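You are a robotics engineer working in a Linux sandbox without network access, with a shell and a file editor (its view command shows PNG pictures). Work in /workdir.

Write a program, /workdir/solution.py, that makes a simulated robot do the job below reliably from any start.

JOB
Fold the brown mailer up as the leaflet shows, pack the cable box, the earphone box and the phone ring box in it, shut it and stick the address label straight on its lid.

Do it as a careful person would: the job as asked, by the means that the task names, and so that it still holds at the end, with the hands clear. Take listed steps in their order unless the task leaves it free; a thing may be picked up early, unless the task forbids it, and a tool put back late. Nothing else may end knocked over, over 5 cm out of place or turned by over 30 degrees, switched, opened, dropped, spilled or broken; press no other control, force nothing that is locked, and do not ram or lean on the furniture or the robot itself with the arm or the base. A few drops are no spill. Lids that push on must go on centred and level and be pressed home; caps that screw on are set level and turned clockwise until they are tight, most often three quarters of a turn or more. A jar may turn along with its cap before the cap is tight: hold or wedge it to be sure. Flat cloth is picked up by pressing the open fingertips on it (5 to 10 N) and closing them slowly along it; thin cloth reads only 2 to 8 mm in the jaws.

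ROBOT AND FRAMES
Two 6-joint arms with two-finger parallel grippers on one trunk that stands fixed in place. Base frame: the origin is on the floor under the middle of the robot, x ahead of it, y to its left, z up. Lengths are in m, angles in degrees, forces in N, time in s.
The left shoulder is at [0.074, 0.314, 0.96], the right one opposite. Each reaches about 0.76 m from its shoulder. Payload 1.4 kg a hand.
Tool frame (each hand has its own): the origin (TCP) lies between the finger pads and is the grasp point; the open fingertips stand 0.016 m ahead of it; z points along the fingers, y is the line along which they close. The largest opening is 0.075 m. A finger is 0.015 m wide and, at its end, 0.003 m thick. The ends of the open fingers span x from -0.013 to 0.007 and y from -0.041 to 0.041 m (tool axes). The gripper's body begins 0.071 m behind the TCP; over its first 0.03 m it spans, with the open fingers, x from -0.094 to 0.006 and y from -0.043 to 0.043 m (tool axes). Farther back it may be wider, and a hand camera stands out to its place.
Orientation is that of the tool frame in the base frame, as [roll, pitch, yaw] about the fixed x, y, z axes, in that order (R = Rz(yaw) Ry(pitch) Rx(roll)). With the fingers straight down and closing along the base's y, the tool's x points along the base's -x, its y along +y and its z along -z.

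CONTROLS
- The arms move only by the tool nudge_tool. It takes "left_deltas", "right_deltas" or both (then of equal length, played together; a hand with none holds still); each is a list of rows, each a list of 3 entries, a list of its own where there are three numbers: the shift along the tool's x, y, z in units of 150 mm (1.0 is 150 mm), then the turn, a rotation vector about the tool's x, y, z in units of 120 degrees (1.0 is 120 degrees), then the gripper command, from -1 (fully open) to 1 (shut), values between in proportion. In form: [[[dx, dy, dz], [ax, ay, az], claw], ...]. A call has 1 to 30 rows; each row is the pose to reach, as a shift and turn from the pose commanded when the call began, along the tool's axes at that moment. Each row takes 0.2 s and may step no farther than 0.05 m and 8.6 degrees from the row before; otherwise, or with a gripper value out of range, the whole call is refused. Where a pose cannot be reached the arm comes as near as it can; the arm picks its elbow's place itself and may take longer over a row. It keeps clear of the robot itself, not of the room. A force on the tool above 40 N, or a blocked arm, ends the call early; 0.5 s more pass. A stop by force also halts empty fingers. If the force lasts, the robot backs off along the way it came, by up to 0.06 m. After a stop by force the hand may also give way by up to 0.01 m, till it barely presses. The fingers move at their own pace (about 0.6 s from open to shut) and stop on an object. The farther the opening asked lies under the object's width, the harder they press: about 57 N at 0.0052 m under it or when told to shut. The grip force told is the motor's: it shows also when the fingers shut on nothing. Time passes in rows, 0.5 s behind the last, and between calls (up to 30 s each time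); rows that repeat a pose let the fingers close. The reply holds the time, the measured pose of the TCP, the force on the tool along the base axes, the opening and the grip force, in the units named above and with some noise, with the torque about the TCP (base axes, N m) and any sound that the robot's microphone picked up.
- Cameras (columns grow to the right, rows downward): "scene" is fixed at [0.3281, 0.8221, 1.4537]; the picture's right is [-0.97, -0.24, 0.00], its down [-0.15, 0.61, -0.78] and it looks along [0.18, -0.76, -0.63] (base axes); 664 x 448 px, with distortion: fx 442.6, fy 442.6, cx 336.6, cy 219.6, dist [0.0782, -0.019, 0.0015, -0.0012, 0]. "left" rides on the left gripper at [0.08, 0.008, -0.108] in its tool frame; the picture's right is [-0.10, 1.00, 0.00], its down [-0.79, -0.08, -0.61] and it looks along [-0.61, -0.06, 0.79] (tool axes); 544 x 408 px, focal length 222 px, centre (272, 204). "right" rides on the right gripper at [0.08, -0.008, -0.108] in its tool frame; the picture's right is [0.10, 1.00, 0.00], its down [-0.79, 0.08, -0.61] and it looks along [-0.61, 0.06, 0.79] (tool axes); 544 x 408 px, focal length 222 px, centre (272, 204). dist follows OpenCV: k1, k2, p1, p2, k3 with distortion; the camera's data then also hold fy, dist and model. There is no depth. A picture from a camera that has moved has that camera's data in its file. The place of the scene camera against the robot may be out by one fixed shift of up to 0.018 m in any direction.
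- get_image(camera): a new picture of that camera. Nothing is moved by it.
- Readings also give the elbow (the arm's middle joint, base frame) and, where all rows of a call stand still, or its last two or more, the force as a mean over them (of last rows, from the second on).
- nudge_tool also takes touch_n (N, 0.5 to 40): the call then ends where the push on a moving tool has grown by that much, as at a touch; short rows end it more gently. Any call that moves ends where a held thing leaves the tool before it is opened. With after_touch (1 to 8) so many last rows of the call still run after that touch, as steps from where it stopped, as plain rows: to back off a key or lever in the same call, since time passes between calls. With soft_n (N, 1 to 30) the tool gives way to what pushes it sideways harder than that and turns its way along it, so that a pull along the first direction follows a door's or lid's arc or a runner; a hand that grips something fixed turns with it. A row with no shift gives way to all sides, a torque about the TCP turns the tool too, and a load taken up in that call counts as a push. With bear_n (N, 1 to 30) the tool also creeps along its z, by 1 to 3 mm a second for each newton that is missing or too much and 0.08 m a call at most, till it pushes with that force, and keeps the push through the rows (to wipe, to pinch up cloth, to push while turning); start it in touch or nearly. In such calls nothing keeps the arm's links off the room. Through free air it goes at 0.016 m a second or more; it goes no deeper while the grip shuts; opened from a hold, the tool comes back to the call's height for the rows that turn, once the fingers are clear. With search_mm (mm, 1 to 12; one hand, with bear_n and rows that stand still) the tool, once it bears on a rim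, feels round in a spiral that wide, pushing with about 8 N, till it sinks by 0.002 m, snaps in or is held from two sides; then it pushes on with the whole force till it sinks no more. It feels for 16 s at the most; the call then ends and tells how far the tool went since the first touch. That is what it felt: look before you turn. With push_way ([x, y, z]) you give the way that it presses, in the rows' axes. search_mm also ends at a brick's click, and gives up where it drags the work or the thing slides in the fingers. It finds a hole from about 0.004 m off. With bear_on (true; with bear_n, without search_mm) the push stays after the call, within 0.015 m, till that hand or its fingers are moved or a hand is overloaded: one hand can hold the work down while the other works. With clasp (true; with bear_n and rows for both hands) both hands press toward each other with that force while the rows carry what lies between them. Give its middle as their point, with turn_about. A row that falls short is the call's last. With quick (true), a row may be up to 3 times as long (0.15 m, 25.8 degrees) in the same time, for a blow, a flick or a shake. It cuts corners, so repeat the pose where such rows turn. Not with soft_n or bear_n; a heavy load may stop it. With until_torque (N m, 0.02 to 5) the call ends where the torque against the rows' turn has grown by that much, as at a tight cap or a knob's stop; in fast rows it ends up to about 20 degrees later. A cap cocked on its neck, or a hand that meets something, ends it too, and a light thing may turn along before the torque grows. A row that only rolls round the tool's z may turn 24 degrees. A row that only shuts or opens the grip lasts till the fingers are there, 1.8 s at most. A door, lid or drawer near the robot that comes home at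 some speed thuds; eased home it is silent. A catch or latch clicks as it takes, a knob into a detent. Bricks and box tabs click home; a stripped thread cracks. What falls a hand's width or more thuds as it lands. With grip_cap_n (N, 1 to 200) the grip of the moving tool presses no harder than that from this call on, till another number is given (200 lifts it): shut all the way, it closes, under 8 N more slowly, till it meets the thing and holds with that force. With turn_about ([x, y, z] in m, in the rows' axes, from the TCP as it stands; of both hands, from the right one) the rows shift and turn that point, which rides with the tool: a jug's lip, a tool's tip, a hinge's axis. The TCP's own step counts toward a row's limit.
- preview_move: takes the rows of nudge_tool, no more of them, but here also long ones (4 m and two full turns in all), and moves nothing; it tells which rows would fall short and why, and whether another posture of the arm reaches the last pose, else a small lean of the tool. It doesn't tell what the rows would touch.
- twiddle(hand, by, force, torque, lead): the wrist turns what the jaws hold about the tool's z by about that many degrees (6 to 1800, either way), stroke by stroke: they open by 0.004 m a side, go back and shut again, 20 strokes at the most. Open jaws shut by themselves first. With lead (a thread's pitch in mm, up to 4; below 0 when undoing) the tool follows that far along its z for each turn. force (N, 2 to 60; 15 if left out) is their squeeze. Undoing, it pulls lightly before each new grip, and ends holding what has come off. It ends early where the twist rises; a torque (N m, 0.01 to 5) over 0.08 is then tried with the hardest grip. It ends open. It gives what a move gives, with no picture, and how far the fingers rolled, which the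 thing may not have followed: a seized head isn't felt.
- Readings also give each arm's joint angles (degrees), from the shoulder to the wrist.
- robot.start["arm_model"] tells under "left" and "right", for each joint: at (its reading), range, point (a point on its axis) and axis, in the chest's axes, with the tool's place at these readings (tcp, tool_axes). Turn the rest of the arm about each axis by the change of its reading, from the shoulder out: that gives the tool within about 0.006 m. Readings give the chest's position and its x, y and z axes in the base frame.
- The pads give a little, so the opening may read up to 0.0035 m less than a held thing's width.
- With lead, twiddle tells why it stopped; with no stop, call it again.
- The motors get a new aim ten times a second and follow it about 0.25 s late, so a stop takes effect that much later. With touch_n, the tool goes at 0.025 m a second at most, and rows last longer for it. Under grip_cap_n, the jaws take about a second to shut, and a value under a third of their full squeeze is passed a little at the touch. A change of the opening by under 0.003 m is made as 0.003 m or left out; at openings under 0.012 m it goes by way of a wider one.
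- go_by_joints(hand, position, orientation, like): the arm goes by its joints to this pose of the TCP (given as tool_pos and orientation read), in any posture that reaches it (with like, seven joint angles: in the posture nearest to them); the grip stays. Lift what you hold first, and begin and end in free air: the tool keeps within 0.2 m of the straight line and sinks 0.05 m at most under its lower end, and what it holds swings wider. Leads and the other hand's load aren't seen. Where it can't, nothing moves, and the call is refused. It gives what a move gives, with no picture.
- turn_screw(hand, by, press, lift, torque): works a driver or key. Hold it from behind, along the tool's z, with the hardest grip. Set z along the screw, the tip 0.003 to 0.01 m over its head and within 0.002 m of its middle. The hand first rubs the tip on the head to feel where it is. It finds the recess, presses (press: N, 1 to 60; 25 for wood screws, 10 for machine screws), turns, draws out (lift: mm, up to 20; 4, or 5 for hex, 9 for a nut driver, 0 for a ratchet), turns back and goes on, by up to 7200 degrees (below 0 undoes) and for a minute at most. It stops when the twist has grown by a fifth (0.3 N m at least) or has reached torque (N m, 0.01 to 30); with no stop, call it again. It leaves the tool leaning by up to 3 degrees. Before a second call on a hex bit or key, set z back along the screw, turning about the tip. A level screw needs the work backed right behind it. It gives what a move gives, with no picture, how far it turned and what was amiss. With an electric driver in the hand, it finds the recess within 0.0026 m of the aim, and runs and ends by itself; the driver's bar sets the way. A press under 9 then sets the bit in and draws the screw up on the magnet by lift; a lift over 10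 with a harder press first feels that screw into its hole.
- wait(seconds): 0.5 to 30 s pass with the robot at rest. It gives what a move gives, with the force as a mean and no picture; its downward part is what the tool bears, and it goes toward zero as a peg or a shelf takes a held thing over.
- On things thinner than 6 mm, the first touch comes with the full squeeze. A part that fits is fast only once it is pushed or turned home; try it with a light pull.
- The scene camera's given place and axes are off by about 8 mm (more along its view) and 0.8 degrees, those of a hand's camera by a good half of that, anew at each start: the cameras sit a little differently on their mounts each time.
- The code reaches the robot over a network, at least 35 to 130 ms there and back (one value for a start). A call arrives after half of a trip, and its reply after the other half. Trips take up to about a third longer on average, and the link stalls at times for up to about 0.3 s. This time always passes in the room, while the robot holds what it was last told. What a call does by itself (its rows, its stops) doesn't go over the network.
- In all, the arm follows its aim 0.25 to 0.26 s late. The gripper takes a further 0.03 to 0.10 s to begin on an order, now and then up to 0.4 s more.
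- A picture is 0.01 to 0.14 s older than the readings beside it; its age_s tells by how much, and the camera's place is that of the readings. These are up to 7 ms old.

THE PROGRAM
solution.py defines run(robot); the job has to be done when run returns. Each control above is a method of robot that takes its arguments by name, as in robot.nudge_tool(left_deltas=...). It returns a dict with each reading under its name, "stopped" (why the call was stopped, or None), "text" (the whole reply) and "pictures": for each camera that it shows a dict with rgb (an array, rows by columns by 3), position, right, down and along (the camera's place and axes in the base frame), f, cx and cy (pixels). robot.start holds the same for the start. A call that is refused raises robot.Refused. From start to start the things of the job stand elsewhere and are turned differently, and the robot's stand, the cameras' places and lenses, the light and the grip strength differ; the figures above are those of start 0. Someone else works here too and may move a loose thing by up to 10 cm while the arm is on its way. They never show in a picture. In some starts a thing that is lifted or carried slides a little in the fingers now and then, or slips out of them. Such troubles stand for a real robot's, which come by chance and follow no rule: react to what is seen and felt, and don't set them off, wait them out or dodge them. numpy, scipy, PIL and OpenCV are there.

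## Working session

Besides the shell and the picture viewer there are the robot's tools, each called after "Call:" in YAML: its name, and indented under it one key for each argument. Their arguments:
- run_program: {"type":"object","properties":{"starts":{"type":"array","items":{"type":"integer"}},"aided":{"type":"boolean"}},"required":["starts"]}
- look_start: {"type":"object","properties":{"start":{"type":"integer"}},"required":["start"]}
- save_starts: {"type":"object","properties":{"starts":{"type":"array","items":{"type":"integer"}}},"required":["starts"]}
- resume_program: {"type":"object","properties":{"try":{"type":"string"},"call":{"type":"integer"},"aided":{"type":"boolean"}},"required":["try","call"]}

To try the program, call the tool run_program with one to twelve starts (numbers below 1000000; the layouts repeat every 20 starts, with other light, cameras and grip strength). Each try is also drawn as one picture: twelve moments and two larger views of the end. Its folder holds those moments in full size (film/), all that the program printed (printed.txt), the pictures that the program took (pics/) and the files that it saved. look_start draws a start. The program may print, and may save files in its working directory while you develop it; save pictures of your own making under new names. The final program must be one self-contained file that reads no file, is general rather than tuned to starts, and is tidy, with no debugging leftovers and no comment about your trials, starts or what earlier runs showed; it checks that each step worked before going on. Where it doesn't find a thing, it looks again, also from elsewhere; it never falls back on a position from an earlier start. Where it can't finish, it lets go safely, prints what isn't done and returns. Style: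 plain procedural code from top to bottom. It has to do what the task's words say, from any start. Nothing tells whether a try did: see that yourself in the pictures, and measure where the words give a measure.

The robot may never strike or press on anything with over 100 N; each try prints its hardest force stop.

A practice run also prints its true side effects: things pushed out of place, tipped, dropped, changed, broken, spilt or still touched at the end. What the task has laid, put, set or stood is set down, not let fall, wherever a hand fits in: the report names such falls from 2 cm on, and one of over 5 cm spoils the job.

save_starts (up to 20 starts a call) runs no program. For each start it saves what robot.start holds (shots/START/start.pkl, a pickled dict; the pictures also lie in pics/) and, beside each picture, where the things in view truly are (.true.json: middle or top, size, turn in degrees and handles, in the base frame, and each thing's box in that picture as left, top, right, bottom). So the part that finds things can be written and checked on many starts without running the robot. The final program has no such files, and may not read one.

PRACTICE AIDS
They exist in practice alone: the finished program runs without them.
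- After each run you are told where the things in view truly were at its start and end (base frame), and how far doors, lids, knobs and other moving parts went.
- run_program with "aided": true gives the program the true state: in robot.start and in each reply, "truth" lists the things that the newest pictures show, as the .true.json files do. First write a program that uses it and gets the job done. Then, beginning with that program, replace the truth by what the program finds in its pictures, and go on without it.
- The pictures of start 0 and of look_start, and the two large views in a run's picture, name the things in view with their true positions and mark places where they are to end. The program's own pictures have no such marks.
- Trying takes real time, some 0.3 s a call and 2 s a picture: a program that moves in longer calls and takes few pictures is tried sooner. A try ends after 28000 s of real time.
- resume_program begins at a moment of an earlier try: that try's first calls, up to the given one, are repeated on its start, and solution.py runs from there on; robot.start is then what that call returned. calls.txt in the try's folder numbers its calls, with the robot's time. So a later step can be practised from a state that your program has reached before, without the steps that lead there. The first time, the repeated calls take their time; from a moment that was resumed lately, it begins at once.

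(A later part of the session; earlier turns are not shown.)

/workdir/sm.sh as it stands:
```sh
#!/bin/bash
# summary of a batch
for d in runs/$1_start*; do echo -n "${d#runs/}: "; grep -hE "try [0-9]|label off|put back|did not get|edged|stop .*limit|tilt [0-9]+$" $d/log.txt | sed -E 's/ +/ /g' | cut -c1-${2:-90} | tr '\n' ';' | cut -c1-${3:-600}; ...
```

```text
truly, parts that move: brown mailer right front ear turns from 90 (shut) to 0 (open) degrees: -0 at the start, -1.2 to 170.8 on the way, 89.4 at the end; brown mailer right outer wall turns from 90 (shut) to 0 (open) degrees: -0 at the start, -0 to 90.5 on the way, 89.5 at the end; brown mailer right wall top turns from 90 (shut) to 0 (open) degrees: -0 at the start, -0 to 98.8 on the way, 86 at the end; brown mailer right inner wall turns from 90 (shut) to 0 (open) degrees: -0 at the start, -0 to 108 on the way, 93.2 at the end; brown mailer front wall turns from 90 (shut) to 0 (open) degrees: 0 at the start, 0 to 97.2 on the way, 89.3 at the end; brown mailer right back ear turns from 90 (shut) to 0 (open) degrees: 0 at the start, -77.3 to 172 on the way, 89.4 at the end; brown mailer back wall turns from 90 (shut) to 0 (open) degrees: -0 at the start, -0 to 162.1 on the way, 91.2 at the end; brown mailer right lid wing turns from 90 (shut) to 0 (open) degrees: 0 at the start, -6.7 to 172 on the way, 103.2 at the end
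real 1875 s, began 20:26:29

start 207: the program ran to its end; ended at 1474 s after 1878 calls; force stops 0; side effects: none; picture: runs/103_start207/film.png
truly, at the start (base frame, m): brown mailer middle [0.306, 0.012, 0.751], turned -93.0 degrees; cable box middle [0.475, 0.304, 0.762], turned -140.0 degrees; brown mailer inside top [0.31, 0.011, 0.753], turned -93.0 degrees; earphone box middle [0.428, 0.366, 0.762], turned -148.0 degrees; phone ring box middle [0.381, 0.428, 0.762], turned -137.0 degrees; address label middle [0.411, -0.315, 0.825], turned -90.0 degrees; brown mailer front wall middle [0.226, 0.015, 0.751], turned to 0.0 degrees (shut 90.0, open 0.0); brown mailer right front ear middle [0.223, -0.092, 0.751], turned to -0.0 degrees (shut 90.0, open 0.0); brown mailer right outer wall middle [0.301, -0.106, 0.751], turned to -0.0 degrees (shut 90.0, open 0.0); brown mailer left inner wall middle [0.314, 0.193, 0.751], turned to -0.0 degrees (shut 90.0, open 0.0); brown mailer back wall middle [0.387, 0.008, 0.751], turned to -0.0 degrees (shut 90.0, open 0.0); brown mailer right wall top middle [0.3, -0.138, 0.751], turned to -0.0 degrees (shut 90.0, open 0.0); brown mailer left front ear middle [0.232, 0.122, 0.751], turned to -0.0 degrees (shut 90.0, open 0.0); brown mailer left wall top middle [0.313, 0.161, 0.751], turned to -0.0 degrees (shut 90.0, open 0.0); brown mailer right back ear middle [0.381, -0.099, 0.751], turned to 0.0 degrees (shut 90.0, open 0.0); brown mailer left outer wall middle [0.312, 0.129, 0.751], turned to -0.0 degrees (shut 90.0, open 0.0)
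truly, at the end (base frame, m): brown mailer middle [0.376, 0.138, 0.751], turned -93.0 degrees; cable box middle [0.479, 0.307, 0.762], turned -139.0 degrees; brown mailer inside top [0.38, 0.138, 0.753], turned -93.0 degrees; earphone box middle [0.431, 0.369, 0.762], turned -147.0 degrees; phone ring box middle [0.382, 0.43, 0.762], turned -136.0 degrees; address label middle [0.411, -0.315, 0.825], turned -90.0 degrees; brown mailer left lid wing middle [0.43, 0.234, 0.86], turned to 0.0 degrees (shut 90.0, open 0.0); brown mailer left wall top middle [0.38, 0.223, 0.81], turned to 88.9 degrees (shut 90.0, open 0.0); brown mailer tuck flap middle [0.424, 0.136, 0.935], turned to 0.7 degrees (shut 90.0, open 0.0); brown mailer left outer wall middle [0.38, 0.226, 0.781], turned to 89.5 degrees (shut 90.0, open 0.0); brown mailer left inner wall middle [0.38, 0.219, 0.781], turned to 90.4 degrees (shut 90.0, open 0.0); brown mailer lid middle [0.426, 0.136, 0.859], turned to -0.4 degrees (shut 90.0, open 0.0); label feeder middle [0.455, -0.315, 0.787], turned -90.0 degrees; brown mailer front wall middle [0.324, 0.141, 0.78], turned to 88.8 degrees (shut 90.0, open 0.0); picking tray middle [0.431, 0.369, 0.757], turned -142.0 degrees; brown mailer back wall middle [0.427, 0.136, 0.781], turned to 91.1 degrees (shut 90.0, open 0.0)
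truly, parts that move: brown mailer front wall turns from 90 (shut) to 0 (open) degrees: 0 at the start, -0.2 to 97.9 on the way, 88.8 at the end; brown mailer right front ear turns from 90 (shut) to 0 (open) degrees: -0 at the start, -0.8 to 169.7 on the way, 89.9 at the end; brown mailer right outer wall turns from 90 (shut) to 0 (open) degrees: -0 at the start, -0 to 90.6 on the way, 51.9 at the end; brown mailer left inner wall turns from 90 (shut) to 0 (open) degrees: -0 at the start, -0 to 105.5 on the way, 90.4 at the end; brown mailer back wall turns from 90 (shut) to 0 (open) degrees: -0 at the start, -0 to 162 on the way, 91.1 at the end; brown mailer right wall top turns from 90 (shut) to 0 (open) degrees: -0 at the start, -12.6 to 98.9 on the way, 19.7 at the end; brown mailer left front ear turns from 90 (shut) to 0 (open) degrees: -0 at the start, -0 to 172 on the way, 89.4 at the end; brown mailer left wall top turns from 90 (shut) to 0 (open) degrees: -0 at the start, -0.1 to 91.6 on the way, 88.9 at the end
TROUBLE 13 roll_side did not work ['attempt']
real 4005 s, began 20:26:29

start 209: the program ran to its end; ended at 586 s after 462 calls; force stops 1, the hardest at 40 N; side effects: none; picture: runs/103_start209/film.png
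truly, at the start (base frame, m): brown mailer middle [0.324, -0.079, 0.751], turned -93.0 degrees; cable box middle [0.395, 0.192, 0.762], turned -175.0 degrees; brown mailer inside top [0.328, -0.079, 0.753], turned -93.0 degrees; earphone box middle [0.392, 0.27, 0.762], turned 177.0 degrees; phone ring box middle [0.39, 0.348, 0.762], turned -172.0 degrees; address label middle [0.411, -0.415, 0.825], turned -90.0 degrees; brown mailer right outer wall middle [0.317, -0.196, 0.751], turned to -0.0 degrees (shut 90.0, open 0.0); picking tray middle [0.392, 0.27, 0.757], turned -178.0 degrees; brown mailer front wall middle [0.244, -0.074, 0.751], turned to 0.0 degrees (shut 90.0, open 0.0); brown mailer back wall middle [0.404, -0.084, 0.751], turned to -0.0 degrees (shut 90.0, open 0.0); brown mailer left inner wall middle [0.334, 0.102, 0.751], turned to -0.0 degrees (shut 90.0, open 0.0); brown mailer right front ear middle [0.239, -0.182, 0.751], turned to -0.0 degrees (shut 90.0, open 0.0); brown mailer right back ear middle [0.397, -0.191, 0.751], turned to 0.0 degrees (shut 90.0, open 0.0); brown mailer right wall top middle [0.315, -0.229, 0.751], turned to -0.0 degrees (shut 90.0, open 0.0); brown mailer left wall top middle [0.332, 0.071, 0.751], turned to -0.0 degrees (shut 90.0, open 0.0); brown mailer right inner wall middle [0.313, -0.26, 0.751], turned to -0.0 degrees (shut 90.0, open 0.0)
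truly, at the end (base frame, m): brown mailer middle [0.382, -0.106, 0.751], turned -101.0 degrees; cable box middle [0.395, 0.194, 0.762], turned -176.0 degrees; brown mailer inside top [0.386, -0.107, 0.753], turned -101.0 degrees; earphone box middle [0.393, 0.272, 0.762], turned 176.0 degrees; phone ring box middle [0.391, 0.35, 0.762], turned -173.0 degrees; address label middle [0.411, -0.415, 0.825], turned -90.0 degrees; brown mailer right lid wing middle [0.426, -0.215, 0.859], turned to 0.1 degrees (shut 90.0, open 0.0); brown mailer right front ear middle [0.296, -0.199, 0.775], turned to 0.0 degrees (shut 90.0, open 0.0); brown mailer right inner wall middle [0.347, -0.284, 0.752], turned to 0.2 degrees (shut 90.0, open 0.0); brown mailer right wall top middle [0.353, -0.253, 0.752], turned to 0.3 degrees (shut 90.0, open 0.0); brown mailer tuck flap middle [0.453, -0.121, 0.933], turned to 0.9 degrees (shut 90.0, open 0.0); brown mailer right outer wall middle [0.359, -0.222, 0.752], turned to 0.2 degrees (shut 90.0, open 0.0); brown mailer right back ear middle [0.431, -0.219, 0.777], turned to -43.1 degrees (shut 90.0, open 0.0); picking tray middle [0.393, 0.273, 0.757], turned -179.0 degrees; label feeder middle [0.455, -0.415, 0.787], turned -90.0 degrees; brown mailer lid middle [0.445, -0.119, 0.859], turned to -0.1 degrees (shut 90.0, open 0.0)
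truly, parts that move: brown mailer right outer wall turns from 90 (shut) to 0 (open) degrees: -0 at the start, -0 to 1.2 on the way, 0.2 at the end; brown mailer front wall turns from 90 (shut) to 0 (open) degrees: 0 at the start, -1 to 98.5 on the way, 57.3 at the end; brown mailer back wall turns from 90 (shut) to 0 (open) degrees: -0 at the start, -0 to 161.9 on the way, 83.1 at the end; brown mailer left inner wall turns from 90 (shut) to 0 (open) degrees: -0 at the start, -0 to 0.2 on the way, -0 at the end; brown mailer right front ear turns from 90 (shut) to 0 (open) degrees: -0 at the start, -0 to -0 on the way, 0 at the end; brown mailer right back ear turns from 90 (shut) to 0 (open) degrees: 0 at the start, -76.6 to 0.9 on the way, -43.1 at the end; brown mailer right wall top turns from 90 (shut) to 0 (open) degrees: -0 at the start, -0.1 to 0.4 on the way, 0.3 at the end; brown mailer left wall top turns from 90 (shut) to 0 (open) degrees: -0 at the start, -0.2 to 0.3 on the way, -0 at the end
TROUBLE 8 fold_ears did not work ['attempt']
real 1029 s, began 20:26:29

start 211: the program ran to its end; ended at 845 s after 900 calls; force stops 0; side effects: none; picture: runs/103_start211/film.png
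truly, at the start (base frame, m): brown mailer middle [0.341, 0.075, 0.751], turned -102.0 degrees; cable box middle [0.5, 0.383, 0.762], turned -115.0 degrees; brown mailer inside top [0.345, 0.075, 0.753], turned -102.0 degrees; earphone box middle [0.431, 0.42, 0.762], turned -123.0 degrees; phone ring box middle [0.362, 0.457, 0.762], turned -112.0 degrees; address label middle [0.461, -0.265, 0.825], turned -90.0 degrees; brown mailer right front ear middle [0.241, -0.013, 0.751], turned to -0.0 degrees (shut 90.0, open 0.0); brown mailer right outer wall middle [0.316, -0.039, 0.751], turned to -0.0 degrees (shut 90.0, open 0.0); brown mailer right wall top middle [0.31, -0.071, 0.751], turned to -0.0 degrees (shut 90.0, open 0.0); brown mailer right inner wall middle [0.303, -0.102, 0.751], turned to -0.0 degrees (shut 90.0, open 0.0); brown mailer front wall middle [0.263, 0.092, 0.751], turned to -0.0 degrees (shut 90.0, open 0.0); brown mailer left inner wall middle [0.379, 0.253, 0.751], turned to -0.0 degrees (shut 90.0, open 0.0); brown mailer right back ear middle [0.396, -0.046, 0.751], turned to 0.0 degrees (shut 90.0, open 0.0); brown mailer left wall top middle [0.372, 0.222, 0.751], turned to -0.0 degrees (shut 90.0, open 0.0); brown mailer left outer wall middle [0.366, 0.19, 0.751], turned to -0.0 degrees (shut 90.0, open 0.0); brown mailer left front ear middle [0.286, 0.197, 0.751], turned to -0.0 degrees (shut 90.0, open 0.0)
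truly, at the end (base frame, m): address label middle [0.398, 0.056, 0.809], turned -96.0 degrees; brown mailer left wall top middle [0.402, 0.159, 0.81], turned to 82.4 degrees (shut 90.0, open 0.0); brown mailer left outer wall middle [0.403, 0.162, 0.781], turned to 89.6 degrees (shut 90.0, open 0.0); brown mailer left inner wall middle [0.402, 0.155, 0.782], turned to 96.9 degrees (shut 90.0, open 0.0); brown mailer left lid wing middle [0.402, 0.146, 0.787], turned to 103.3 degrees (shut 90.0, open 0.0); picking tray middle [0.431, 0.42, 0.757], turned -118.0 degrees; label feeder middle [0.505, -0.265, 0.787], turned -90.0 degrees; brown mailer front wall middle [0.344, 0.078, 0.78], turned to 89.3 degrees (shut 90.0, open 0.0); brown mailer lid middle [0.396, 0.074, 0.807], turned to 91.5 degrees (shut 90.0, open 0.0); brown mailer back wall middle [0.446, 0.07, 0.781], turned to 91.2 degrees (shut 90.0, open 0.0); left drawer of the table middle [0.448, 0.36, 0.655], slid to 0.0 (shut 0.0, open 0.31); brown mailer right wall top middle [0.389, -0.011, 0.81], turned to 87.8 degrees (shut 90.0, open 0.0); right drawer of the table middle [0.448, -0.24, 0.655], slid to 0.0 (shut 0.0, open 0.31); brown mailer right outer wall middle [0.388, -0.014, 0.781], turned to 89.5 degrees (shut 90.0, open 0.0); brown mailer right inner wall middle [0.389, -0.007, 0.782], turned to 91.5 degrees (shut 90.0, open 0.0)
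truly, parts that move: brown mailer right front ear turns from 90 (shut) to 0 (open) degrees: -0 at the start, -1.5 to 170.5 on the way, 89.4 at the end; brown mailer right outer wall turns from 90 (shut) to 0 (open) degrees: -0 at the start, -0 to 90.7 on the way, 89.5 at the end; brown mailer right wall top turns from 90 (shut) to 0 (open) degrees: -0 at the start, -0 to 98.7 on the way, 87.8 at the end; brown mailer right inner wall turns from 90 (shut) to 0 (open) degrees: -0 at the start, -0 to 109 on the way, 91.5 at the end; brown mailer front wall turns from 90 (shut) to 0 (open) degrees: -0 at the start, -0 to 97.7 on the way, 89.3 at the end; brown mailer left inner wall turns from 90 (shut) to 0 (open) degrees: -0 at the start, -0 to 110.1 on the way, 96.9 at the end; brown mailer right back ear turns from 90 (shut) to 0 (open) degrees: 0 at the start, -77.7 to 172 on the way, 89.5 at the end; brown mailer left wall top turns from 90 (shut) to 0 (open) degrees: -0 at the start, -0.2 to 90.9 on the way, 82.4 at the end
real 1822 s, began 20:26:46

start 212: the program ran to its end; ended at 905 s after 972 calls; force stops 0; side effects: none; picture: runs/103_start212/film.png
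truly, at the start (base frame, m): brown mailer middle [0.382, -0.059, 0.751], turned -68.0 degrees; cable box middle [0.459, 0.383, 0.762], turned -29.0 degrees; brown mailer inside top [0.386, -0.058, 0.753], turned -68.0 degrees; earphone box middle [0.417, 0.317, 0.762], turned -37.0 degrees; phone ring box middle [0.375, 0.251, 0.762], turned -26.0 degrees; address label middle [0.411, -0.415, 0.825], turned -90.0 degrees; brown mailer front wall middle [0.308, -0.09, 0.751], turned to 0.0 degrees (shut 90.0, open 0.0); brown mailer left front ear middle [0.268, 0.01, 0.751], turned to -0.0 degrees (shut 90.0, open 0.0); picking tray middle [0.417, 0.317, 0.757], turned -32.0 degrees; brown mailer left inner wall middle [0.313, 0.109, 0.751], turned to -0.0 degrees (shut 90.0, open 0.0); brown mailer left outer wall middle [0.337, 0.05, 0.751], turned to -0.0 degrees (shut 90.0, open 0.0); brown mailer left wall top middle [0.325, 0.08, 0.751], turned to -0.0 degrees (shut 90.0, open 0.0); brown mailer right front ear middle [0.349, -0.189, 0.751], turned to -0.0 degrees (shut 90.0, open 0.0); brown mailer left back ear middle [0.414, 0.07, 0.751], turned to 0.0 degrees (shut 90.0, open 0.0); brown mailer back wall middle [0.457, -0.029, 0.751], turned to -0.0 degrees (shut 90.0, open 0.0); brown mailer right outer wall middle [0.426, -0.168, 0.751], turned to -0.0 degrees (shut 90.0, open 0.0)
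truly, at the end (base frame, m): address label middle [0.417, 0.006, 0.809], turned -107.0 degrees; picking tray middle [0.417, 0.317, 0.757], turned -32.0 degrees; label feeder middle [0.455, -0.415, 0.787], turned -90.0 degrees; brown mailer left wall top middle [0.443, 0.102, 0.81], turned to 80.6 degrees (shut 90.0, open 0.0); brown mailer left outer wall middle [0.444, 0.106, 0.781], turned to 89.6 degrees (shut 90.0, open 0.0); brown mailer left inner wall middle [0.442, 0.099, 0.782], turned to 98.6 degrees (shut 90.0, open 0.0); brown mailer left lid wing middle [0.441, 0.09, 0.787], turned to 103.3 degrees (shut 90.0, open 0.0); brown mailer right wall top middle [0.394, -0.061, 0.809], turned to 90.6 degrees (shut 90.0, open 0.0); brown mailer right outer wall middle [0.393, -0.064, 0.781], turned to 89.5 degrees (shut 90.0, open 0.0); brown mailer front wall middle [0.369, 0.036, 0.78], turned to 89.3 degrees (shut 90.0, open 0.0); brown mailer right inner wall middle [0.395, -0.057, 0.781], turned to 88.7 degrees (shut 90.0, open 0.0); brown mailer lid middle [0.419, 0.021, 0.807], turned to 91.5 degrees (shut 90.0, open 0.0); brown mailer back wall middle [0.468, 0.006, 0.781], turned to 91.2 degrees (shut 90.0, open 0.0)
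truly, parts that move: brown mailer front wall turns from 90 (shut) to 0 (open) degrees: 0 at the start, 0 to 97.6 on the way, 89.3 at the end; brown mailer left front ear turns from 90 (shut) to 0 (open) degrees: -0 at the start, -0 to 172 on the way, 89.4 at the end; brown mailer left inner wall turns from 90 (shut) to 0 (open) degrees: -0 at the start, -0 to 106.3 on the way, 98.6 at the end; brown mailer left outer wall turns from 90 (shut) to 0 (open) degrees: -0 at the start, -1.7 to 90.8 on the way, 89.6 at the end; brown mailer left wall top turns from 90 (shut) to 0 (open) degrees: -0 at the start, -0.2 to 82.3 on the way, 80.6 at the end; brown mailer right front ear turns from 90 (shut) to 0 (open) degrees: -0 at the start, -1.4 to 170.7 on the way, 89.5 at the end; brown mailer left back ear turns from 90 (shut) to 0 (open) degrees: 0 at the start, -44.4 to 172 on the way, 89.5 at the end; brown mailer back wall turns from 90 (shut) to 0 (open) degrees: -0 at the start, -0 to 162.2 on the way, 91.2 at the end
real 1867 s, began 20:26:46

start 213: the program ran to its end; ended at 856 s after 908 calls; force stops 0; side effects: none; picture: runs/103_start213/film.png
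truly, at the start (base frame, m): brown mailer middle [0.286, -0.081, 0.751], turned -104.0 degrees; cable box middle [0.338, 0.367, 0.762], turned 55.0 degrees; brown mailer inside top [0.29, -0.082, 0.753], turned -104.0 degrees; earphone box middle [0.4, 0.32, 0.762], turned 47.0 degrees; phone ring box middle [0.462, 0.272, 0.762], turned 58.0 degrees; address label middle [0.361, -0.415, 0.825], turned -90.0 degrees; brown mailer front wall middle [0.208, -0.062, 0.751], turned to 0.0 degrees (shut 90.0, open 0.0); brown mailer back wall middle [0.364, -0.1, 0.751], turned to -0.0 degrees (shut 90.0, open 0.0); brown mailer left outer wall middle [0.314, 0.033, 0.751], turned to -0.0 degrees (shut 90.0, open 0.0); brown mailer left front ear middle [0.235, 0.042, 0.751], turned to -0.0 degrees (shut 90.0, open 0.0); brown mailer right front ear middle [0.183, -0.166, 0.751], turned to -0.0 degrees (shut 90.0, open 0.0); brown mailer right outer wall middle [0.257, -0.195, 0.751], turned to -0.0 degrees (shut 90.0, open 0.0); brown mailer left wall top middle [0.322, 0.064, 0.751], turned to -0.0 degrees (shut 90.0, open 0.0); brown mailer left back ear middle [0.388, 0.004, 0.751], turned to 0.0 degrees (shut 90.0, open 0.0); brown mailer right back ear middle [0.336, -0.204, 0.751], turned to 0.0 degrees (shut 90.0, open 0.0); brown mailer right wall top middle [0.249, -0.226, 0.751], turned to -0.0 degrees (shut 90.0, open 0.0)
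truly, at the end (base frame, m): address label middle [0.401, 0.023, 0.809], turned -93.0 degrees; label feeder middle [0.405, -0.415, 0.787], turned -90.0 degrees; picking tray middle [0.402, 0.322, 0.757], turned 54.0 degrees; brown mailer left wall top middle [0.406, 0.119, 0.81], turned to 89.0 degrees (shut 90.0, open 0.0); brown mailer left outer wall middle [0.406, 0.122, 0.781], turned to 89.5 degrees (shut 90.0, open 0.0); brown mailer left inner wall middle [0.405, 0.115, 0.781], turned to 90.3 degrees (shut 90.0, open 0.0); brown mailer left lid wing middle [0.405, 0.105, 0.787], turned to 103.3 degrees (shut 90.0, open 0.0); brown mailer right wall top middle [0.388, -0.051, 0.81], turned to 90.0 degrees (shut 90.0, open 0.0); brown mailer right outer wall middle [0.388, -0.054, 0.781], turned to 89.5 degrees (shut 90.0, open 0.0); brown mailer front wall middle [0.345, 0.039, 0.78], turned to 89.3 degrees (shut 90.0, open 0.0); brown mailer right inner wall middle [0.389, -0.047, 0.781], turned to 89.2 degrees (shut 90.0, open 0.0); left drawer of the table middle [0.348, 0.21, 0.655], slid to 0.0 (shut 0.0, open 0.31); brown mailer lid middle [0.397, 0.034, 0.807], turned to 91.5 degrees (shut 90.0, open 0.0); brown mailer back wall middle [0.448, 0.029, 0.781], turned to 91.2 degrees (shut 90.0, open 0.0)
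truly, parts that move: brown mailer front wall turns from 90 (shut) to 0 (open) degrees: 0 at the start, 0 to 97.6 on the way, 89.3 at the end; brown mailer back wall turns from 90 (shut) to 0 (open) degrees: -0 at the start, -0 to 162.1 on the way, 91.2 at the end; brown mailer left outer wall turns from 90 (shut) to 0 (open) degrees: -0 at the start, -2.2 to 90.6 on the way, 89.5 at the end; brown mailer left front ear turns from 90 (shut) to 0 (open) degrees: -0 at the start, -0 to 172 on the way, 89.4 at the end; brown mailer right front ear turns from 90 (shut) to 0 (open) degrees: -0 at the start, -1.5 to 172 on the way, 89.4 at the end; brown mailer right outer wall turns from 90 (shut) to 0 (open) degrees: -0 at the start, -0 to 90.6 on the way, 89.5 at the end; brown mailer left wall top turns from 90 (shut) to 0 (open) degrees: -0 at the start, -0.2 to 92.1 on the way, 89 at the end; brown mailer left back ear turns from 90 (shut) to 0 (open) degrees: 0 at the start, -44.1 to 172 on the way, 89.4 at the end
real 1876 s, began 20:27:06

start 216: the program ran to its end; ended at 852 s after 942 calls; force stops 0; side effects: none; picture: runs/103_start216/film.png
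truly, at the start (base frame, m): brown mailer middle [0.361, -0.014, 0.751], turned -67.0 degrees; cable box middle [0.418, 0.333, 0.762], turned 79.0 degrees; brown mailer inside top [0.364, -0.013, 0.753], turned -67.0 degrees; earphone box middle [0.494, 0.314, 0.762], turned 71.0 degrees; phone ring box middle [0.57, 0.296, 0.762], turned 82.0 degrees; address label middle [0.454, -0.407, 0.825], turned -103.0 degrees; label feeder middle [0.497, -0.417, 0.787], turned -103.0 degrees; brown mailer right front ear middle [0.331, -0.144, 0.751], turned to -0.0 degrees (shut 90.0, open 0.0); brown mailer right inner wall middle [0.433, -0.181, 0.751], turned to -0.0 degrees (shut 90.0, open 0.0); right drawer of the table middle [0.448, -0.34, 0.655], slid to 0.0 (shut 0.0, open 0.31); picking tray middle [0.494, 0.314, 0.757], turned 76.0 degrees; brown mailer right wall top middle [0.42, -0.152, 0.751], turned to -0.0 degrees (shut 90.0, open 0.0); brown mailer right outer wall middle [0.407, -0.122, 0.751], turned to -0.0 degrees (shut 90.0, open 0.0); brown mailer left inner wall middle [0.289, 0.152, 0.751], turned to -0.0 degrees (shut 90.0, open 0.0); brown mailer left wall top middle [0.301, 0.123, 0.751], turned to -0.0 degrees (shut 90.0, open 0.0); left drawer of the table middle [0.448, 0.26, 0.655], slid to 0.0 (shut 0.0, open 0.31)
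truly, at the end (base frame, m): brown mailer middle [0.403, 0.03, 0.751], turned -102.0 degrees; address label middle [0.403, 0.015, 0.809], turned -103.0 degrees; brown mailer left wall top middle [0.42, 0.113, 0.81], turned to 82.5 degrees (shut 90.0, open 0.0); picking tray middle [0.494, 0.314, 0.757], turned 76.0 degrees; brown mailer left outer wall middle [0.421, 0.117, 0.781], turned to 89.6 degrees (shut 90.0, open 0.0); label feeder middle [0.497, -0.417, 0.787], turned -103.0 degrees; brown mailer left inner wall middle [0.42, 0.11, 0.782], turned to 96.8 degrees (shut 90.0, open 0.0); brown mailer left lid wing middle [0.419, 0.1, 0.787], turned to 103.3 degrees (shut 90.0, open 0.0); brown mailer right wall top middle [0.386, -0.053, 0.81], turned to 89.8 degrees (shut 90.0, open 0.0); brown mailer front wall middle [0.352, 0.041, 0.78], turned to 89.3 degrees (shut 90.0, open 0.0); brown mailer lid middle [0.404, 0.03, 0.807], turned to 91.5 degrees (shut 90.0, open 0.0); brown mailer right outer wall middle [0.385, -0.057, 0.781], turned to 89.5 degrees (shut 90.0, open 0.0); brown mailer right inner wall middle [0.387, -0.05, 0.781], turned to 89.5 degrees (shut 90.0, open 0.0); right drawer of the table middle [0.448, -0.34, 0.655], slid to 0.0 (shut 0.0, open 0.31); brown mailer back wall middle [0.453, 0.02, 0.781], turned to 91.2 degrees (shut 90.0, open 0.0)
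truly, parts that move: brown mailer right front ear turns from 90 (shut) to 0 (open) degrees: -0 at the start, -1.5 to 147.8 on the way, 89.4 at the end; brown mailer right inner wall turns from 90 (shut) to 0 (open) degrees: -0 at the start, -0 to 108.8 on the way, 89.5 at the end; right drawer of the table slides from 0 (shut) to 310 (open) mm: 0 at the start, 0 to 0 on the way, 0 at the end; brown mailer right wall top turns from 90 (shut) to 0 (open) degrees: -0 at the start, -0 to 98 on the way, 89.8 at the end; brown mailer right outer wall turns from 90 (shut) to 0 (open) degrees: -0 at the start, -0.1 to 90.4 on the way, 89.5 at the end; brown mailer left inner wall turns from 90 (shut) to 0 (open) degrees: -0 at the start, -0 to 107.4 on the way, 96.8 at the end; brown mailer left wall top turns from 90 (shut) to 0 (open) degrees: -0 at the start, -0.2 to 87.1 on the way, 82.5 at the end; left drawer of the table slides from 0 (shut) to 310 (open) mm: 0 at the start, 0 to 0 on the way, 0 at the end
real 1798 s, began 20:26:28

start 219: the program ran to its end; ended at 866 s after 894 calls; force stops 0; side effects: none; picture: runs/103_start219/film.png
truly, at the start (base frame, m): brown mailer middle [0.311, 0.054, 0.751], turned -80.0 degrees; cable box middle [0.373, 0.35, 0.762], turned 155.0 degrees; brown mailer inside top [0.314, 0.055, 0.753], turned -80.0 degrees; earphone box middle [0.41, 0.419, 0.762], turned 147.0 degrees; phone ring box middle [0.446, 0.488, 0.762], turned 158.0 degrees; address label middle [0.406, -0.354, 0.825], turned -91.0 degrees; brown mailer front wall middle [0.232, 0.04, 0.751], turned to 0.0 degrees (shut 90.0, open 0.0); brown mailer right front ear middle [0.251, -0.066, 0.751], turned to -0.0 degrees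 (shut 90.0, open 0.0); brown mailer right outer wall middle [0.331, -0.062, 0.751], turned to -0.0 degrees (shut 90.0, open 0.0); brown mailer right wall top middle [0.336, -0.094, 0.751], turned to -0.0 degrees (shut 90.0, open 0.0); brown mailer left inner wall middle [0.279, 0.232, 0.751], turned to -0.0 degrees (shut 90.0, open 0.0); brown mailer left wall top middle [0.285, 0.201, 0.751], turned to -0.0 degrees (shut 90.0, open 0.0); brown mailer back wall middle [0.39, 0.068, 0.751], turned to -0.0 degrees (shut 90.0, open 0.0); brown mailer right back ear middle [0.407, -0.038, 0.751], turned to 0.0 degrees (shut 90.0, open 0.0); brown mailer right inner wall middle [0.342, -0.125, 0.751], turned to -0.0 degrees (shut 90.0, open 0.0); brown mailer left front ear middle [0.214, 0.146, 0.751], turned to -0.0 degrees (shut 90.0, open 0.0)
truly, at the end (base frame, m): address label middle [0.385, 0.031, 0.809], turned -106.0 degrees; label feeder middle [0.45, -0.355, 0.787], turned -91.0 degrees; picking tray middle [0.41, 0.419, 0.757], turned 152.0 degrees; brown mailer left wall top middle [0.407, 0.128, 0.81], turned to 85.5 degrees (shut 90.0, open 0.0); brown mailer left outer wall middle [0.408, 0.131, 0.781], turned to 89.5 degrees (shut 90.0, open 0.0); brown mailer left inner wall middle [0.406, 0.125, 0.782], turned to 93.8 degrees (shut 90.0, open 0.0); brown mailer left lid wing middle [0.405, 0.115, 0.787], turned to 103.3 degrees (shut 90.0, open 0.0); brown mailer front wall middle [0.335, 0.06, 0.78], turned to 89.3 degrees (shut 90.0, open 0.0); brown mailer lid middle [0.385, 0.046, 0.807], turned to 91.5 degrees (shut 90.0, open 0.0); brown mailer right wall top middle [0.362, -0.036, 0.81], turned to 89.6 degrees (shut 90.0, open 0.0); brown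 mailer right outer wall middle [0.361, -0.039, 0.781], turned to 89.5 degrees (shut 90.0, open 0.0); brown mailer right inner wall middle [0.363, -0.032, 0.781], turned to 89.7 degrees (shut 90.0, open 0.0); brown mailer back wall middle [0.434, 0.033, 0.781], turned to 91.2 degrees (shut 90.0, open 0.0)
truly, parts that move: brown mailer front wall turns from 90 (shut) to 0 (open) degrees: 0 at the start, 0 to 96.7 on the way, 89.3 at the end; brown mailer right front ear turns from 90 (shut) to 0 (open) degrees: -0 at the start, -1.3 to 162.8 on the way, 89.4 at the end; brown mailer right outer wall turns from 90 (shut) to 0 (open) degrees: -0 at the start, -0 to 90.3 on the way, 89.5 at the end; brown mailer right wall top turns from 90 (shut) to 0 (open) degrees: -0 at the start, -0 to 98.4 on the way, 89.6 at the end; brown mailer left inner wall turns from 90 (shut) to 0 (open) degrees: -0 at the start, -0 to 107.3 on the way, 93.8 at the end; brown mailer left wall top turns from 90 (shut) to 0 (open) degrees: -0 at the start, -0.2 to 91.2 on the way, 85.5 at the end; brown mailer back wall turns from 90 (shut) to 0 (open) degrees: -0 at the start, -0 to 162.2 on the way, 91.2 at the end; brown mailer right back ear turns from 90 (shut) to 0 (open) degrees: 0 at the start, -77.7 to 172 on the way, 89.5 at the end
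real 1850 s, began 20:27:07

start 200: the program ran to its end; ended at 880 s after 918 calls; force stops 0; side effects: none; picture: runs/103_start200/film.png
truly, at the start (base frame, m): brown mailer middle [0.441, 0.009, 0.751], turned -123.0 degrees; cable box middle [0.463, 0.318, 0.762], turned 149.0 degrees; brown mailer inside top [0.445, 0.007, 0.753], turned -123.0 degrees; earphone box middle [0.507, 0.383, 0.762], turned 141.0 degrees; phone ring box middle [0.55, 0.448, 0.762], turned 152.0 degrees; address label middle [0.511, -0.315, 0.825], turned -90.0 degrees; brown mailer right front ear middle [0.317, -0.038, 0.751], turned to -0.0 degrees (shut 90.0, open 0.0); brown mailer right wall top middle [0.36, -0.117, 0.751], turned to -0.0 degrees (shut 90.0, open 0.0); brown mailer right inner wall middle [0.343, -0.143, 0.751], turned to 0.0 degrees (shut 90.0, open 0.0); brown mailer right outer wall middle [0.378, -0.09, 0.751], turned to -0.0 degrees (shut 90.0, open 0.0); brown mailer front wall middle [0.374, 0.052, 0.751], turned to 0.0 degrees (shut 90.0, open 0.0); brown mailer right back ear middle [0.45, -0.124, 0.751], turned to 0.0 degrees (shut 90.0, open 0.0); brown mailer back wall middle [0.509, -0.035, 0.751], turned to -0.0 degrees (shut 90.0, open 0.0); brown mailer left front ear middle [0.433, 0.142, 0.751], turned to -0.0 degrees (shut 90.0, open 0.0); brown mailer right lid wing middle [0.522, -0.16, 0.751], turned to 0.0 degrees (shut 90.0, open 0.0); brown mailer left outer wall middle [0.505, 0.108, 0.751], turned to -0.0 degrees (shut 90.0, open 0.0)
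truly, at the end (base frame, m): address label middle [0.418, 0.024, 0.809], turned -100.0 degrees; brown mailer left wall top middle [0.432, 0.123, 0.81], turned to 84.2 degrees (shut 90.0, open 0.0); brown mailer left outer wall middle [0.433, 0.126, 0.781], turned to 89.5 degrees (shut 90.0, open 0.0); brown mailer left inner wall middle [0.432, 0.119, 0.782], turned to 95.1 degrees (shut 90.0, open 0.0); brown mailer left lid wing middle [0.431, 0.11, 0.787], turned to 103.3 degrees (shut 90.0, open 0.0); picking tray middle [0.508, 0.385, 0.757], turned 146.0 degrees; label feeder middle [0.555, -0.315, 0.787], turned -90.0 degrees; brown mailer right wall top middle [0.406, -0.046, 0.809], turned to 91.4 degrees (shut 90.0, open 0.0); brown mailer front wall middle [0.368, 0.047, 0.78], turned to 89.3 degrees (shut 90.0, open 0.0); brown mailer lid middle [0.419, 0.039, 0.807], turned to 91.5 degrees (shut 90.0, open 0.0); brown mailer right outer wall middle [0.405, -0.049, 0.781], turned to 89.5 degrees (shut 90.0, open 0.0); brown mailer right inner wall middle [0.406, -0.042, 0.781], turned to 87.9 degrees (shut 90.0, open 0.0); left drawer of the table middle [0.498, 0.31, 0.655], slid to 0.0 (shut 0.0, open 0.31); right drawer of the table middle [0.498, -0.29, 0.655], slid to 0.0 (shut 0.0, open 0.31); brown mailer back wall middle [0.469, 0.031, 0.781], turned to 91.2 degrees (shut 90.0, open 0.0)
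truly, parts that move: brown mailer right front ear turns from 90 (shut) to 0 (open) degrees: -0 at the start, -1.5 to 136.8 on the way, 89.4 at the end; brown mailer right wall top turns from 90 (shut) to 0 (open) degrees: -0 at the start, -0.1 to 98.7 on the way, 91.4 at the end; brown mailer right inner wall turns from 90 (shut) to 0 (open) degrees: 0 at the start, 0 to 102.7 on the way, 87.9 at the end; brown mailer right outer wall turns from 90 (shut) to 0 (open) degrees: -0 at the start, -0 to 90.4 on the way, 89.5 at the end; brown mailer front wall turns from 90 (shut) to 0 (open) degrees: 0 at the start, 0 to 97.2 on the way, 89.3 at the end; brown mailer right back ear turns from 90 (shut) to 0 (open) degrees: 0 at the start, -76.8 to 172 on the way, 89.5 at the end; brown mailer back wall turns from 90 (shut) to 0 (open) degrees: -0 at the start, -0 to 162 on the way, 91.2 at the end; brown mailer left front ear turns from 90 (shut) to 0 (open) degrees: -0 at the start, -0 to 172 on the way, 89.4 at the end
real 1812 s, began 20:26:47

start 215: the program ran to its end; ended at 885 s after 967 calls; force stops 0; side effects: none; picture: runs/103_start215/film.png
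truly, at the start (base frame, m): brown mailer middle [0.249, -0.083, 0.751], turned -104.0 degrees; cable box middle [0.235, 0.235, 0.762], turned 80.0 degrees; brown mailer inside top [0.253, -0.084, 0.753], turned -104.0 degrees; earphone box middle [0.311, 0.217, 0.762], turned 72.0 degrees; phone ring box middle [0.386, 0.199, 0.762], turned 83.0 degrees; address label middle [0.361, -0.465, 0.825], turned -90.0 degrees; brown mailer back wall middle [0.327, -0.102, 0.751], turned to -0.0 degrees (shut 90.0, open 0.0); brown mailer right back ear middle [0.3, -0.206, 0.751], turned to 0.0 degrees (shut 90.0, open 0.0); brown mailer right outer wall middle [0.221, -0.197, 0.751], turned to -0.0 degrees (shut 90.0, open 0.0); brown mailer lid middle [0.404, -0.121, 0.751], turned to -0.0 degrees (shut 90.0, open 0.0); brown mailer right lid wing middle [0.381, -0.216, 0.751], turned to 0.0 degrees (shut 90.0, open 0.0); brown mailer right wall top middle [0.213, -0.229, 0.751], turned to -0.0 degrees (shut 90.0, open 0.0); brown mailer left inner wall middle [0.291, 0.093, 0.751], turned to -0.0 degrees (shut 90.0, open 0.0); picking tray middle [0.311, 0.217, 0.757], turned 77.0 degrees; brown mailer left wall top middle [0.284, 0.063, 0.751], turned to -0.0 degrees (shut 90.0, open 0.0); brown mailer left back ear middle [0.351, 0.003, 0.751], turned to 0.0 degrees (shut 90.0, open 0.0)
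truly, at the end (base frame, m): address label middle [0.398, 0.024, 0.809], turned -103.0 degrees; picking tray middle [0.311, 0.226, 0.757], turned 80.0 degrees; label feeder middle [0.4, -0.466, 0.787], turned -89.0 degrees; brown mailer left wall top middle [0.42, 0.122, 0.81], turned to 81.3 degrees (shut 90.0, open 0.0); brown mailer left outer wall middle [0.42, 0.126, 0.781], turned to 89.6 degrees (shut 90.0, open 0.0); brown mailer left inner wall middle [0.419, 0.119, 0.782], turned to 97.9 degrees (shut 90.0, open 0.0); brown mailer left lid wing middle [0.418, 0.11, 0.787], turned to 103.3 degrees (shut 90.0, open 0.0); brown mailer right wall top middle [0.381, -0.044, 0.809], turned to 94.4 degrees (shut 90.0, open 0.0); brown mailer front wall middle [0.35, 0.051, 0.78], turned to 89.3 degrees (shut 90.0, open 0.0); brown mailer lid middle [0.401, 0.039, 0.807], turned to 91.5 degrees (shut 90.0, open 0.0); brown mailer right outer wall middle [0.38, -0.047, 0.781], turned to 89.5 degrees (shut 90.0, open 0.0); brown mailer right inner wall middle [0.382, -0.04, 0.781], turned to 84.8 degrees (shut 90.0, open 0.0); brown mailer back wall middle [0.45, 0.028, 0.781], turned to 91.2 degrees (shut 90.0, open 0.0); small flat parcel middle [0.654, 0.401, 0.761], turned -109.0 degrees
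truly, parts that move: brown mailer back wall turns from 90 (shut) to 0 (open) degrees: -0 at the start, -0 to 162 on the way, 91.2 at the end; brown mailer right back ear turns from 90 (shut) to 0 (open) degrees: 0 at the start, -76.9 to 163 on the way, 89.4 at the end; brown mailer right outer wall turns from 90 (shut) to 0 (open) degrees: -0 at the start, -0 to 90.4 on the way, 89.5 at the end; brown mailer lid turns from 90 (shut) to 0 (open) degrees: -0 at the start, -2.2 to 91.5 on the way, 91.5 at the end; brown mailer right lid wing turns from 90 (shut) to 0 (open) degrees: 0 at the start, -4.5 to 172 on the way, 103.2 at the end; brown mailer right wall top turns from 90 (shut) to 0 (open) degrees: -0 at the start, -0.1 to 98.3 on the way, 94.4 at the end; brown mailer left inner wall turns from 90 (shut) to 0 (open) degrees: -0 at the start, -0 to 110.8 on the way, 97.9 at the end; brown mailer left wall top turns from 90 (shut) to 0 (open) degrees: -0 at the start, -0.2 to 81.4 on the way, 81.3 at the end
real 1889 s, began 20:27:07
```

```bash
cd /workdir; cp snap/final_a.py solution.py; ./sm.sh 103
```

```text
103_start103:  peek 34 crease_side [401 -58 -99] z807 tilt 39; tilt 30; label off [-1. -1. -2. 0.] 96 0;
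103_start114:  peek 34 crease_side [ 395 -60 -102] z807 tilt 39; tilt 30; label off [-0. 0. -1. 0.] 118 0;
103_start200:  peek 34 crease_side [ 404 -59 -100] z808 tilt 39; put back [ 377. 84. -110.] [ 405. 45.2 -101. ]; tilt 28; label off [-2. 2. -2. -0.] 90 1;
103_start202:  tilt 28; label off [ 1. 2. -0. 0.] 119 0;
103_start207:  peek 35 crease_side [ 388 1 -102] z808 tilt 39;roll_side, try 1: the right side wall did not lock.; peek 58 snag [381 147 -91] z752 tilt 0;roll_side, try 2: the right side wall did not lock.;roll_side, try 3: the right side wall did not lock.;
103_start209:  stop stopped (left hand): the force on the tool passed its limit at 40 N (t;push_flap, try 1: a hand gave way: stopped (left hand): the force on the tool passed its l; put back [ 275. -66. -110.] [335. -80. -90.];fold_ears, try 1: the left front ear does not stay in.; peek 41 snag [ 378 -107 -104] z751 tilt 0;fold_ears, try 2: the left front ear does not stay in.; peek 50 snag [ 379 -107 -103] z751 tilt 0;fold_ears, try 3: the left front ear does not stay in.;
103_start211:  peek 32 crease_side [ 394 -14 -101] z809 tilt 39; tilt 26; label off [-1. -1. -3. 1.] 97 0;
103_start212:  peek 34 crease_side [ 400 -86 -102] z807 tilt 39; put back [ 397. 56. -101.] [ 405. 27. -104.]; tilt 32; label off [-0. -0. -1. 1.] 118 0;
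103_start213:  peek 34 crease_side [ 393 -85 -100] z807 tilt 39; tilt 30; label off [-0. 5. 2. -0.] 70 3;
103_start215:  peek 32 crease_side [ 404 -89 -101] z807 tilt 39; edged left hand would fall short: row 2, 3 (row 2: the arm would meet the robot's body; s;pack, try 1: a move was stopped: None.; peek 63 snag [ 410 -77 -109] z751 tilt 0; edged left hand would fall short: row 2, 3 (row 2: the arm would meet the robot's body; s; edged left hand would fall short: row 1, 2, 3 (row 1: the arm would meet the robot's body; tilt 32; label off [-0. 0. 0. 1.] 124 0;
103_start216:  peek 38 crease_side [ 399 -72 -101] z807 tilt 39; tilt 30; label off [ 1. 1. -2. 1.] 120 0;
103_start219:  peek 33 crease_side [ 391 -33 -101] z807 tilt 39; tilt 30; label off [ 1. -0. -1. 0.] 105 0;
```

```bash
cd /workdir && ls && cmp solution.py snap/final_a.py && echo same && cat runs/103_start207/log.txt | tail -80
```

```text
__pycache__
bound.pkl
box.py
build.py
c1.py
c2.py
c3.py
c4.py
c5.py
cal.py
cal_10.json
cal_7.json
chk.py
d1.py
d2.py
d3.py
d4.py
d5.py
d6.py
dev.py
dr.sh
dry.py
ds.py
dv.py
e1.py
e2.py
e3.py
e4.py
e5.py
e6.py
e7.py
ed.py
err.pkl
f1.py
f2.py
f3.py
f4.py
f5.py
f6.py
f7.py
final.py
fit0.py
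g1.py
g2.py
g3.py
g4.py
g5.py
geo.py
geo0.py
h1.py
h2.py
h3.py
harness.py
k1.py
k10.py
k2.py
k3.py
k4.py
k5.py
k6.py
k7.py
k8.py
k9.py
kin.py
last.py
lay.py
lib.py
m1.py
m10.pkl
m2.py
m3.py
mk.sh
mont.py
obst.pkl
p1.py
pics
pv.py
r1.txt
r2.txt
rect.py
reh.py
rr.sh
runs
shots
sm.sh
snap
solution.py
solution_dev.py
sph.npy
src
src_093
src_101
st
start0
steps.py
steps_old.py
t.py
t1.py
t2.py
t3.pkl
t3.py
t4.pkl
t4.py
t5.pkl
t5.py
t6.py
t7.py
t8.py
tex.npy
v
x0.py
x1.py
same
   pinch 9.3 9.1 5 [ 85. -11.  18.]
   pinch 9.3 9.1 5 [ 86. -15.   5.]
  74 roll_side 69/0 [376 138 -93] e [6 2 0] rt=20(+17) 
   stop stopped in row 3 (right hand): the held thing left the tool; the comma
   pinch 9.5 10.1 5 [ 82. -12.  16.]
   pinch 9.5 9.8 2 [ 83. -14.  12.]
   stop stopped in row 1 (right hand): the held thing left the tool; the comma
   pinch 9.5 9.8 3 [ 85. -15.   6.]
   pinch 9.3 9.5 5 [84. -7. 20.]
   stop stopped in row 1 (right hand): the held thing left the tool; the comma
   pinch 9.3 9.1 3 [85. -9. 13.]
   pinch 9.3 9.5 4 [ 86. -14.   3.]
   pinch 9.3 9.5 9 [84. -7. 21.]
   stop stopped in row 1 (right hand): the held thing left the tool; the comma
   pinch 9.3 9.1 6 [84. -8. 20.]
   pinch 9.3 9.1 8 [85. -9. 14.]
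   stop stopped in row 15 (right hand): the held thing left the tool; the comm
   stop stopped in row 2 (right hand): the held thing left the tool; the comma
   stop stopped in row 1 (right hand): the held thing left the tool; the comma
   pinch 9.5 9.5 3 [ 85. -15.  12.]
   pinch 9.5 9.5 2 [ 86. -16.  10.]
   pinch 9.5 9.5 3 [ 86. -16.   7.]
   pinch 9.3 8.8 21 [ 85. -10.  17.]
   pinch 9.3 9.5 0 [ 87. -15.   4.]
   pinch 9.3 9.5 1 [ 87. -16.   3.]
   pinch 9.3 9.5 7 [85. -9. 22.]
   stop stopped in row 2 (right hand): the held thing left the tool; the comma
   pinch 9.3 9.1 5 [86. -9. 16.]
   pinch 9.3 9.1 5 [ 87. -15.   4.]
   stop stopped in row 15 (right hand): the held thing left the tool; the comm
   stop stopped in row 2 (right hand): the held thing left the tool; the comma
   stop stopped in row 1 (right hand): the held thing left the tool; the comma
   pinch 9.5 9.5 2 [ 84. -12.  15.]
   pinch 9.5 9.5 2 [ 84. -14.   9.]
   pinch 9.5 9.5 3 [ 85. -15.   6.]
   pinch 9.3 9.8 8 [83. -9. 21.]
   stop stopped in row 2 (right hand): the held thing left the tool; the comma
   pinch 9.3 9.5 4 [84. -9. 17.]
   pinch 9.3 9.1 5 [ 86. -15.   4.]
   stop stopped in row 2 (right hand): the held thing left the tool; the comma
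   pinch 9.3 8.8 8 [85. -9. 19.]
   pinch 9.3 8.8 8 [85. -9. 19.]
   pinch 9.3 9.1 8 [ 85. -11.  15.]
   stop stopped in row 3 (right hand): the held thing left the tool; the comma
   stop stopped in row 2 (right hand): the held thing left the tool; the comma
   stop stopped in row 1 (right hand): the held thing left the tool; the comma
   pinch 9.5 9.5 3 [ 83. -12.  14.]
   pinch 9.5 9.1 3 [ 83. -14.  11.]
   pinch 9.5 9.5 3 [ 84. -16.   7.]
   stop stopped in row 2 (right hand): the held thing left the tool; the comma
   pinch 9.3 9.1 7 [84. -8. 19.]
   pinch 9.3 9.1 7 [84. -9. 18.]
   pinch 9.3 9.1 8 [ 85. -11.  13.]
   stop stopped in row 2 (right hand): the held thing left the tool; the comma
   stop stopped in row 1 (right hand): the held thing left the tool; the comma
   pinch 9.3 9.1 4 [84. -9. 18.]
   pinch 9.3 9.5 3 [ 85. -10.  12.]
   pinch 9.3 9.5 3 [ 86. -15.   3.]
   stop stopped in row 2 (right hand): the held thing left the tool; the comma
   stop stopped in row 2 (right hand): the held thing left the tool; the comma
   pinch 9.5 9.8 3 [ 85. -12.  18.]
   stop stopped in row 2 (right hand): the held thing left the tool; the comma
   pinch 9.5 9.5 2 [ 86. -15.   6.]
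   pinch 9.5 9.5 1 [ 87. -16.   3.]
   pinch 9.3 9.8 8 [85. -9. 21.]
   stop stopped in row 2 (right hand): the held thing left the tool; the comma
   pinch 9.3 9.1 4 [ 85. -10.  16.]
   pinch 9.3 9.1 5 [ 88. -15.   3.]
   stop stopped in row 2 (right hand): the held thing left the tool; the comma
   stop stopped in row 1 (right hand): the held thing left the tool; the comma
   pinch 9.3 9.5 2 [ 85. -11.  14.]
   pinch 9.3 9.5 2 [ 87. -13.   7.]
   pinch 9.3 9.5 2 [ 88. -15.   3.]
  79 roll_side 68/0 [376 138 -93] e [6 1 0] ri=79(-18) 
roll_side, try 3: the right side wall did not lock.
   snag ['roll_side:834', 'require:368']
   peek 80 snag [376 138 -93] z752 tilt 0 rt=20 ri=79
TROUBLE 13 roll_side did not work ['attempt']
   sync [-1.  1.  0.] [ 1. -1.  1.]
real 4005 s, began 20:26:29
```

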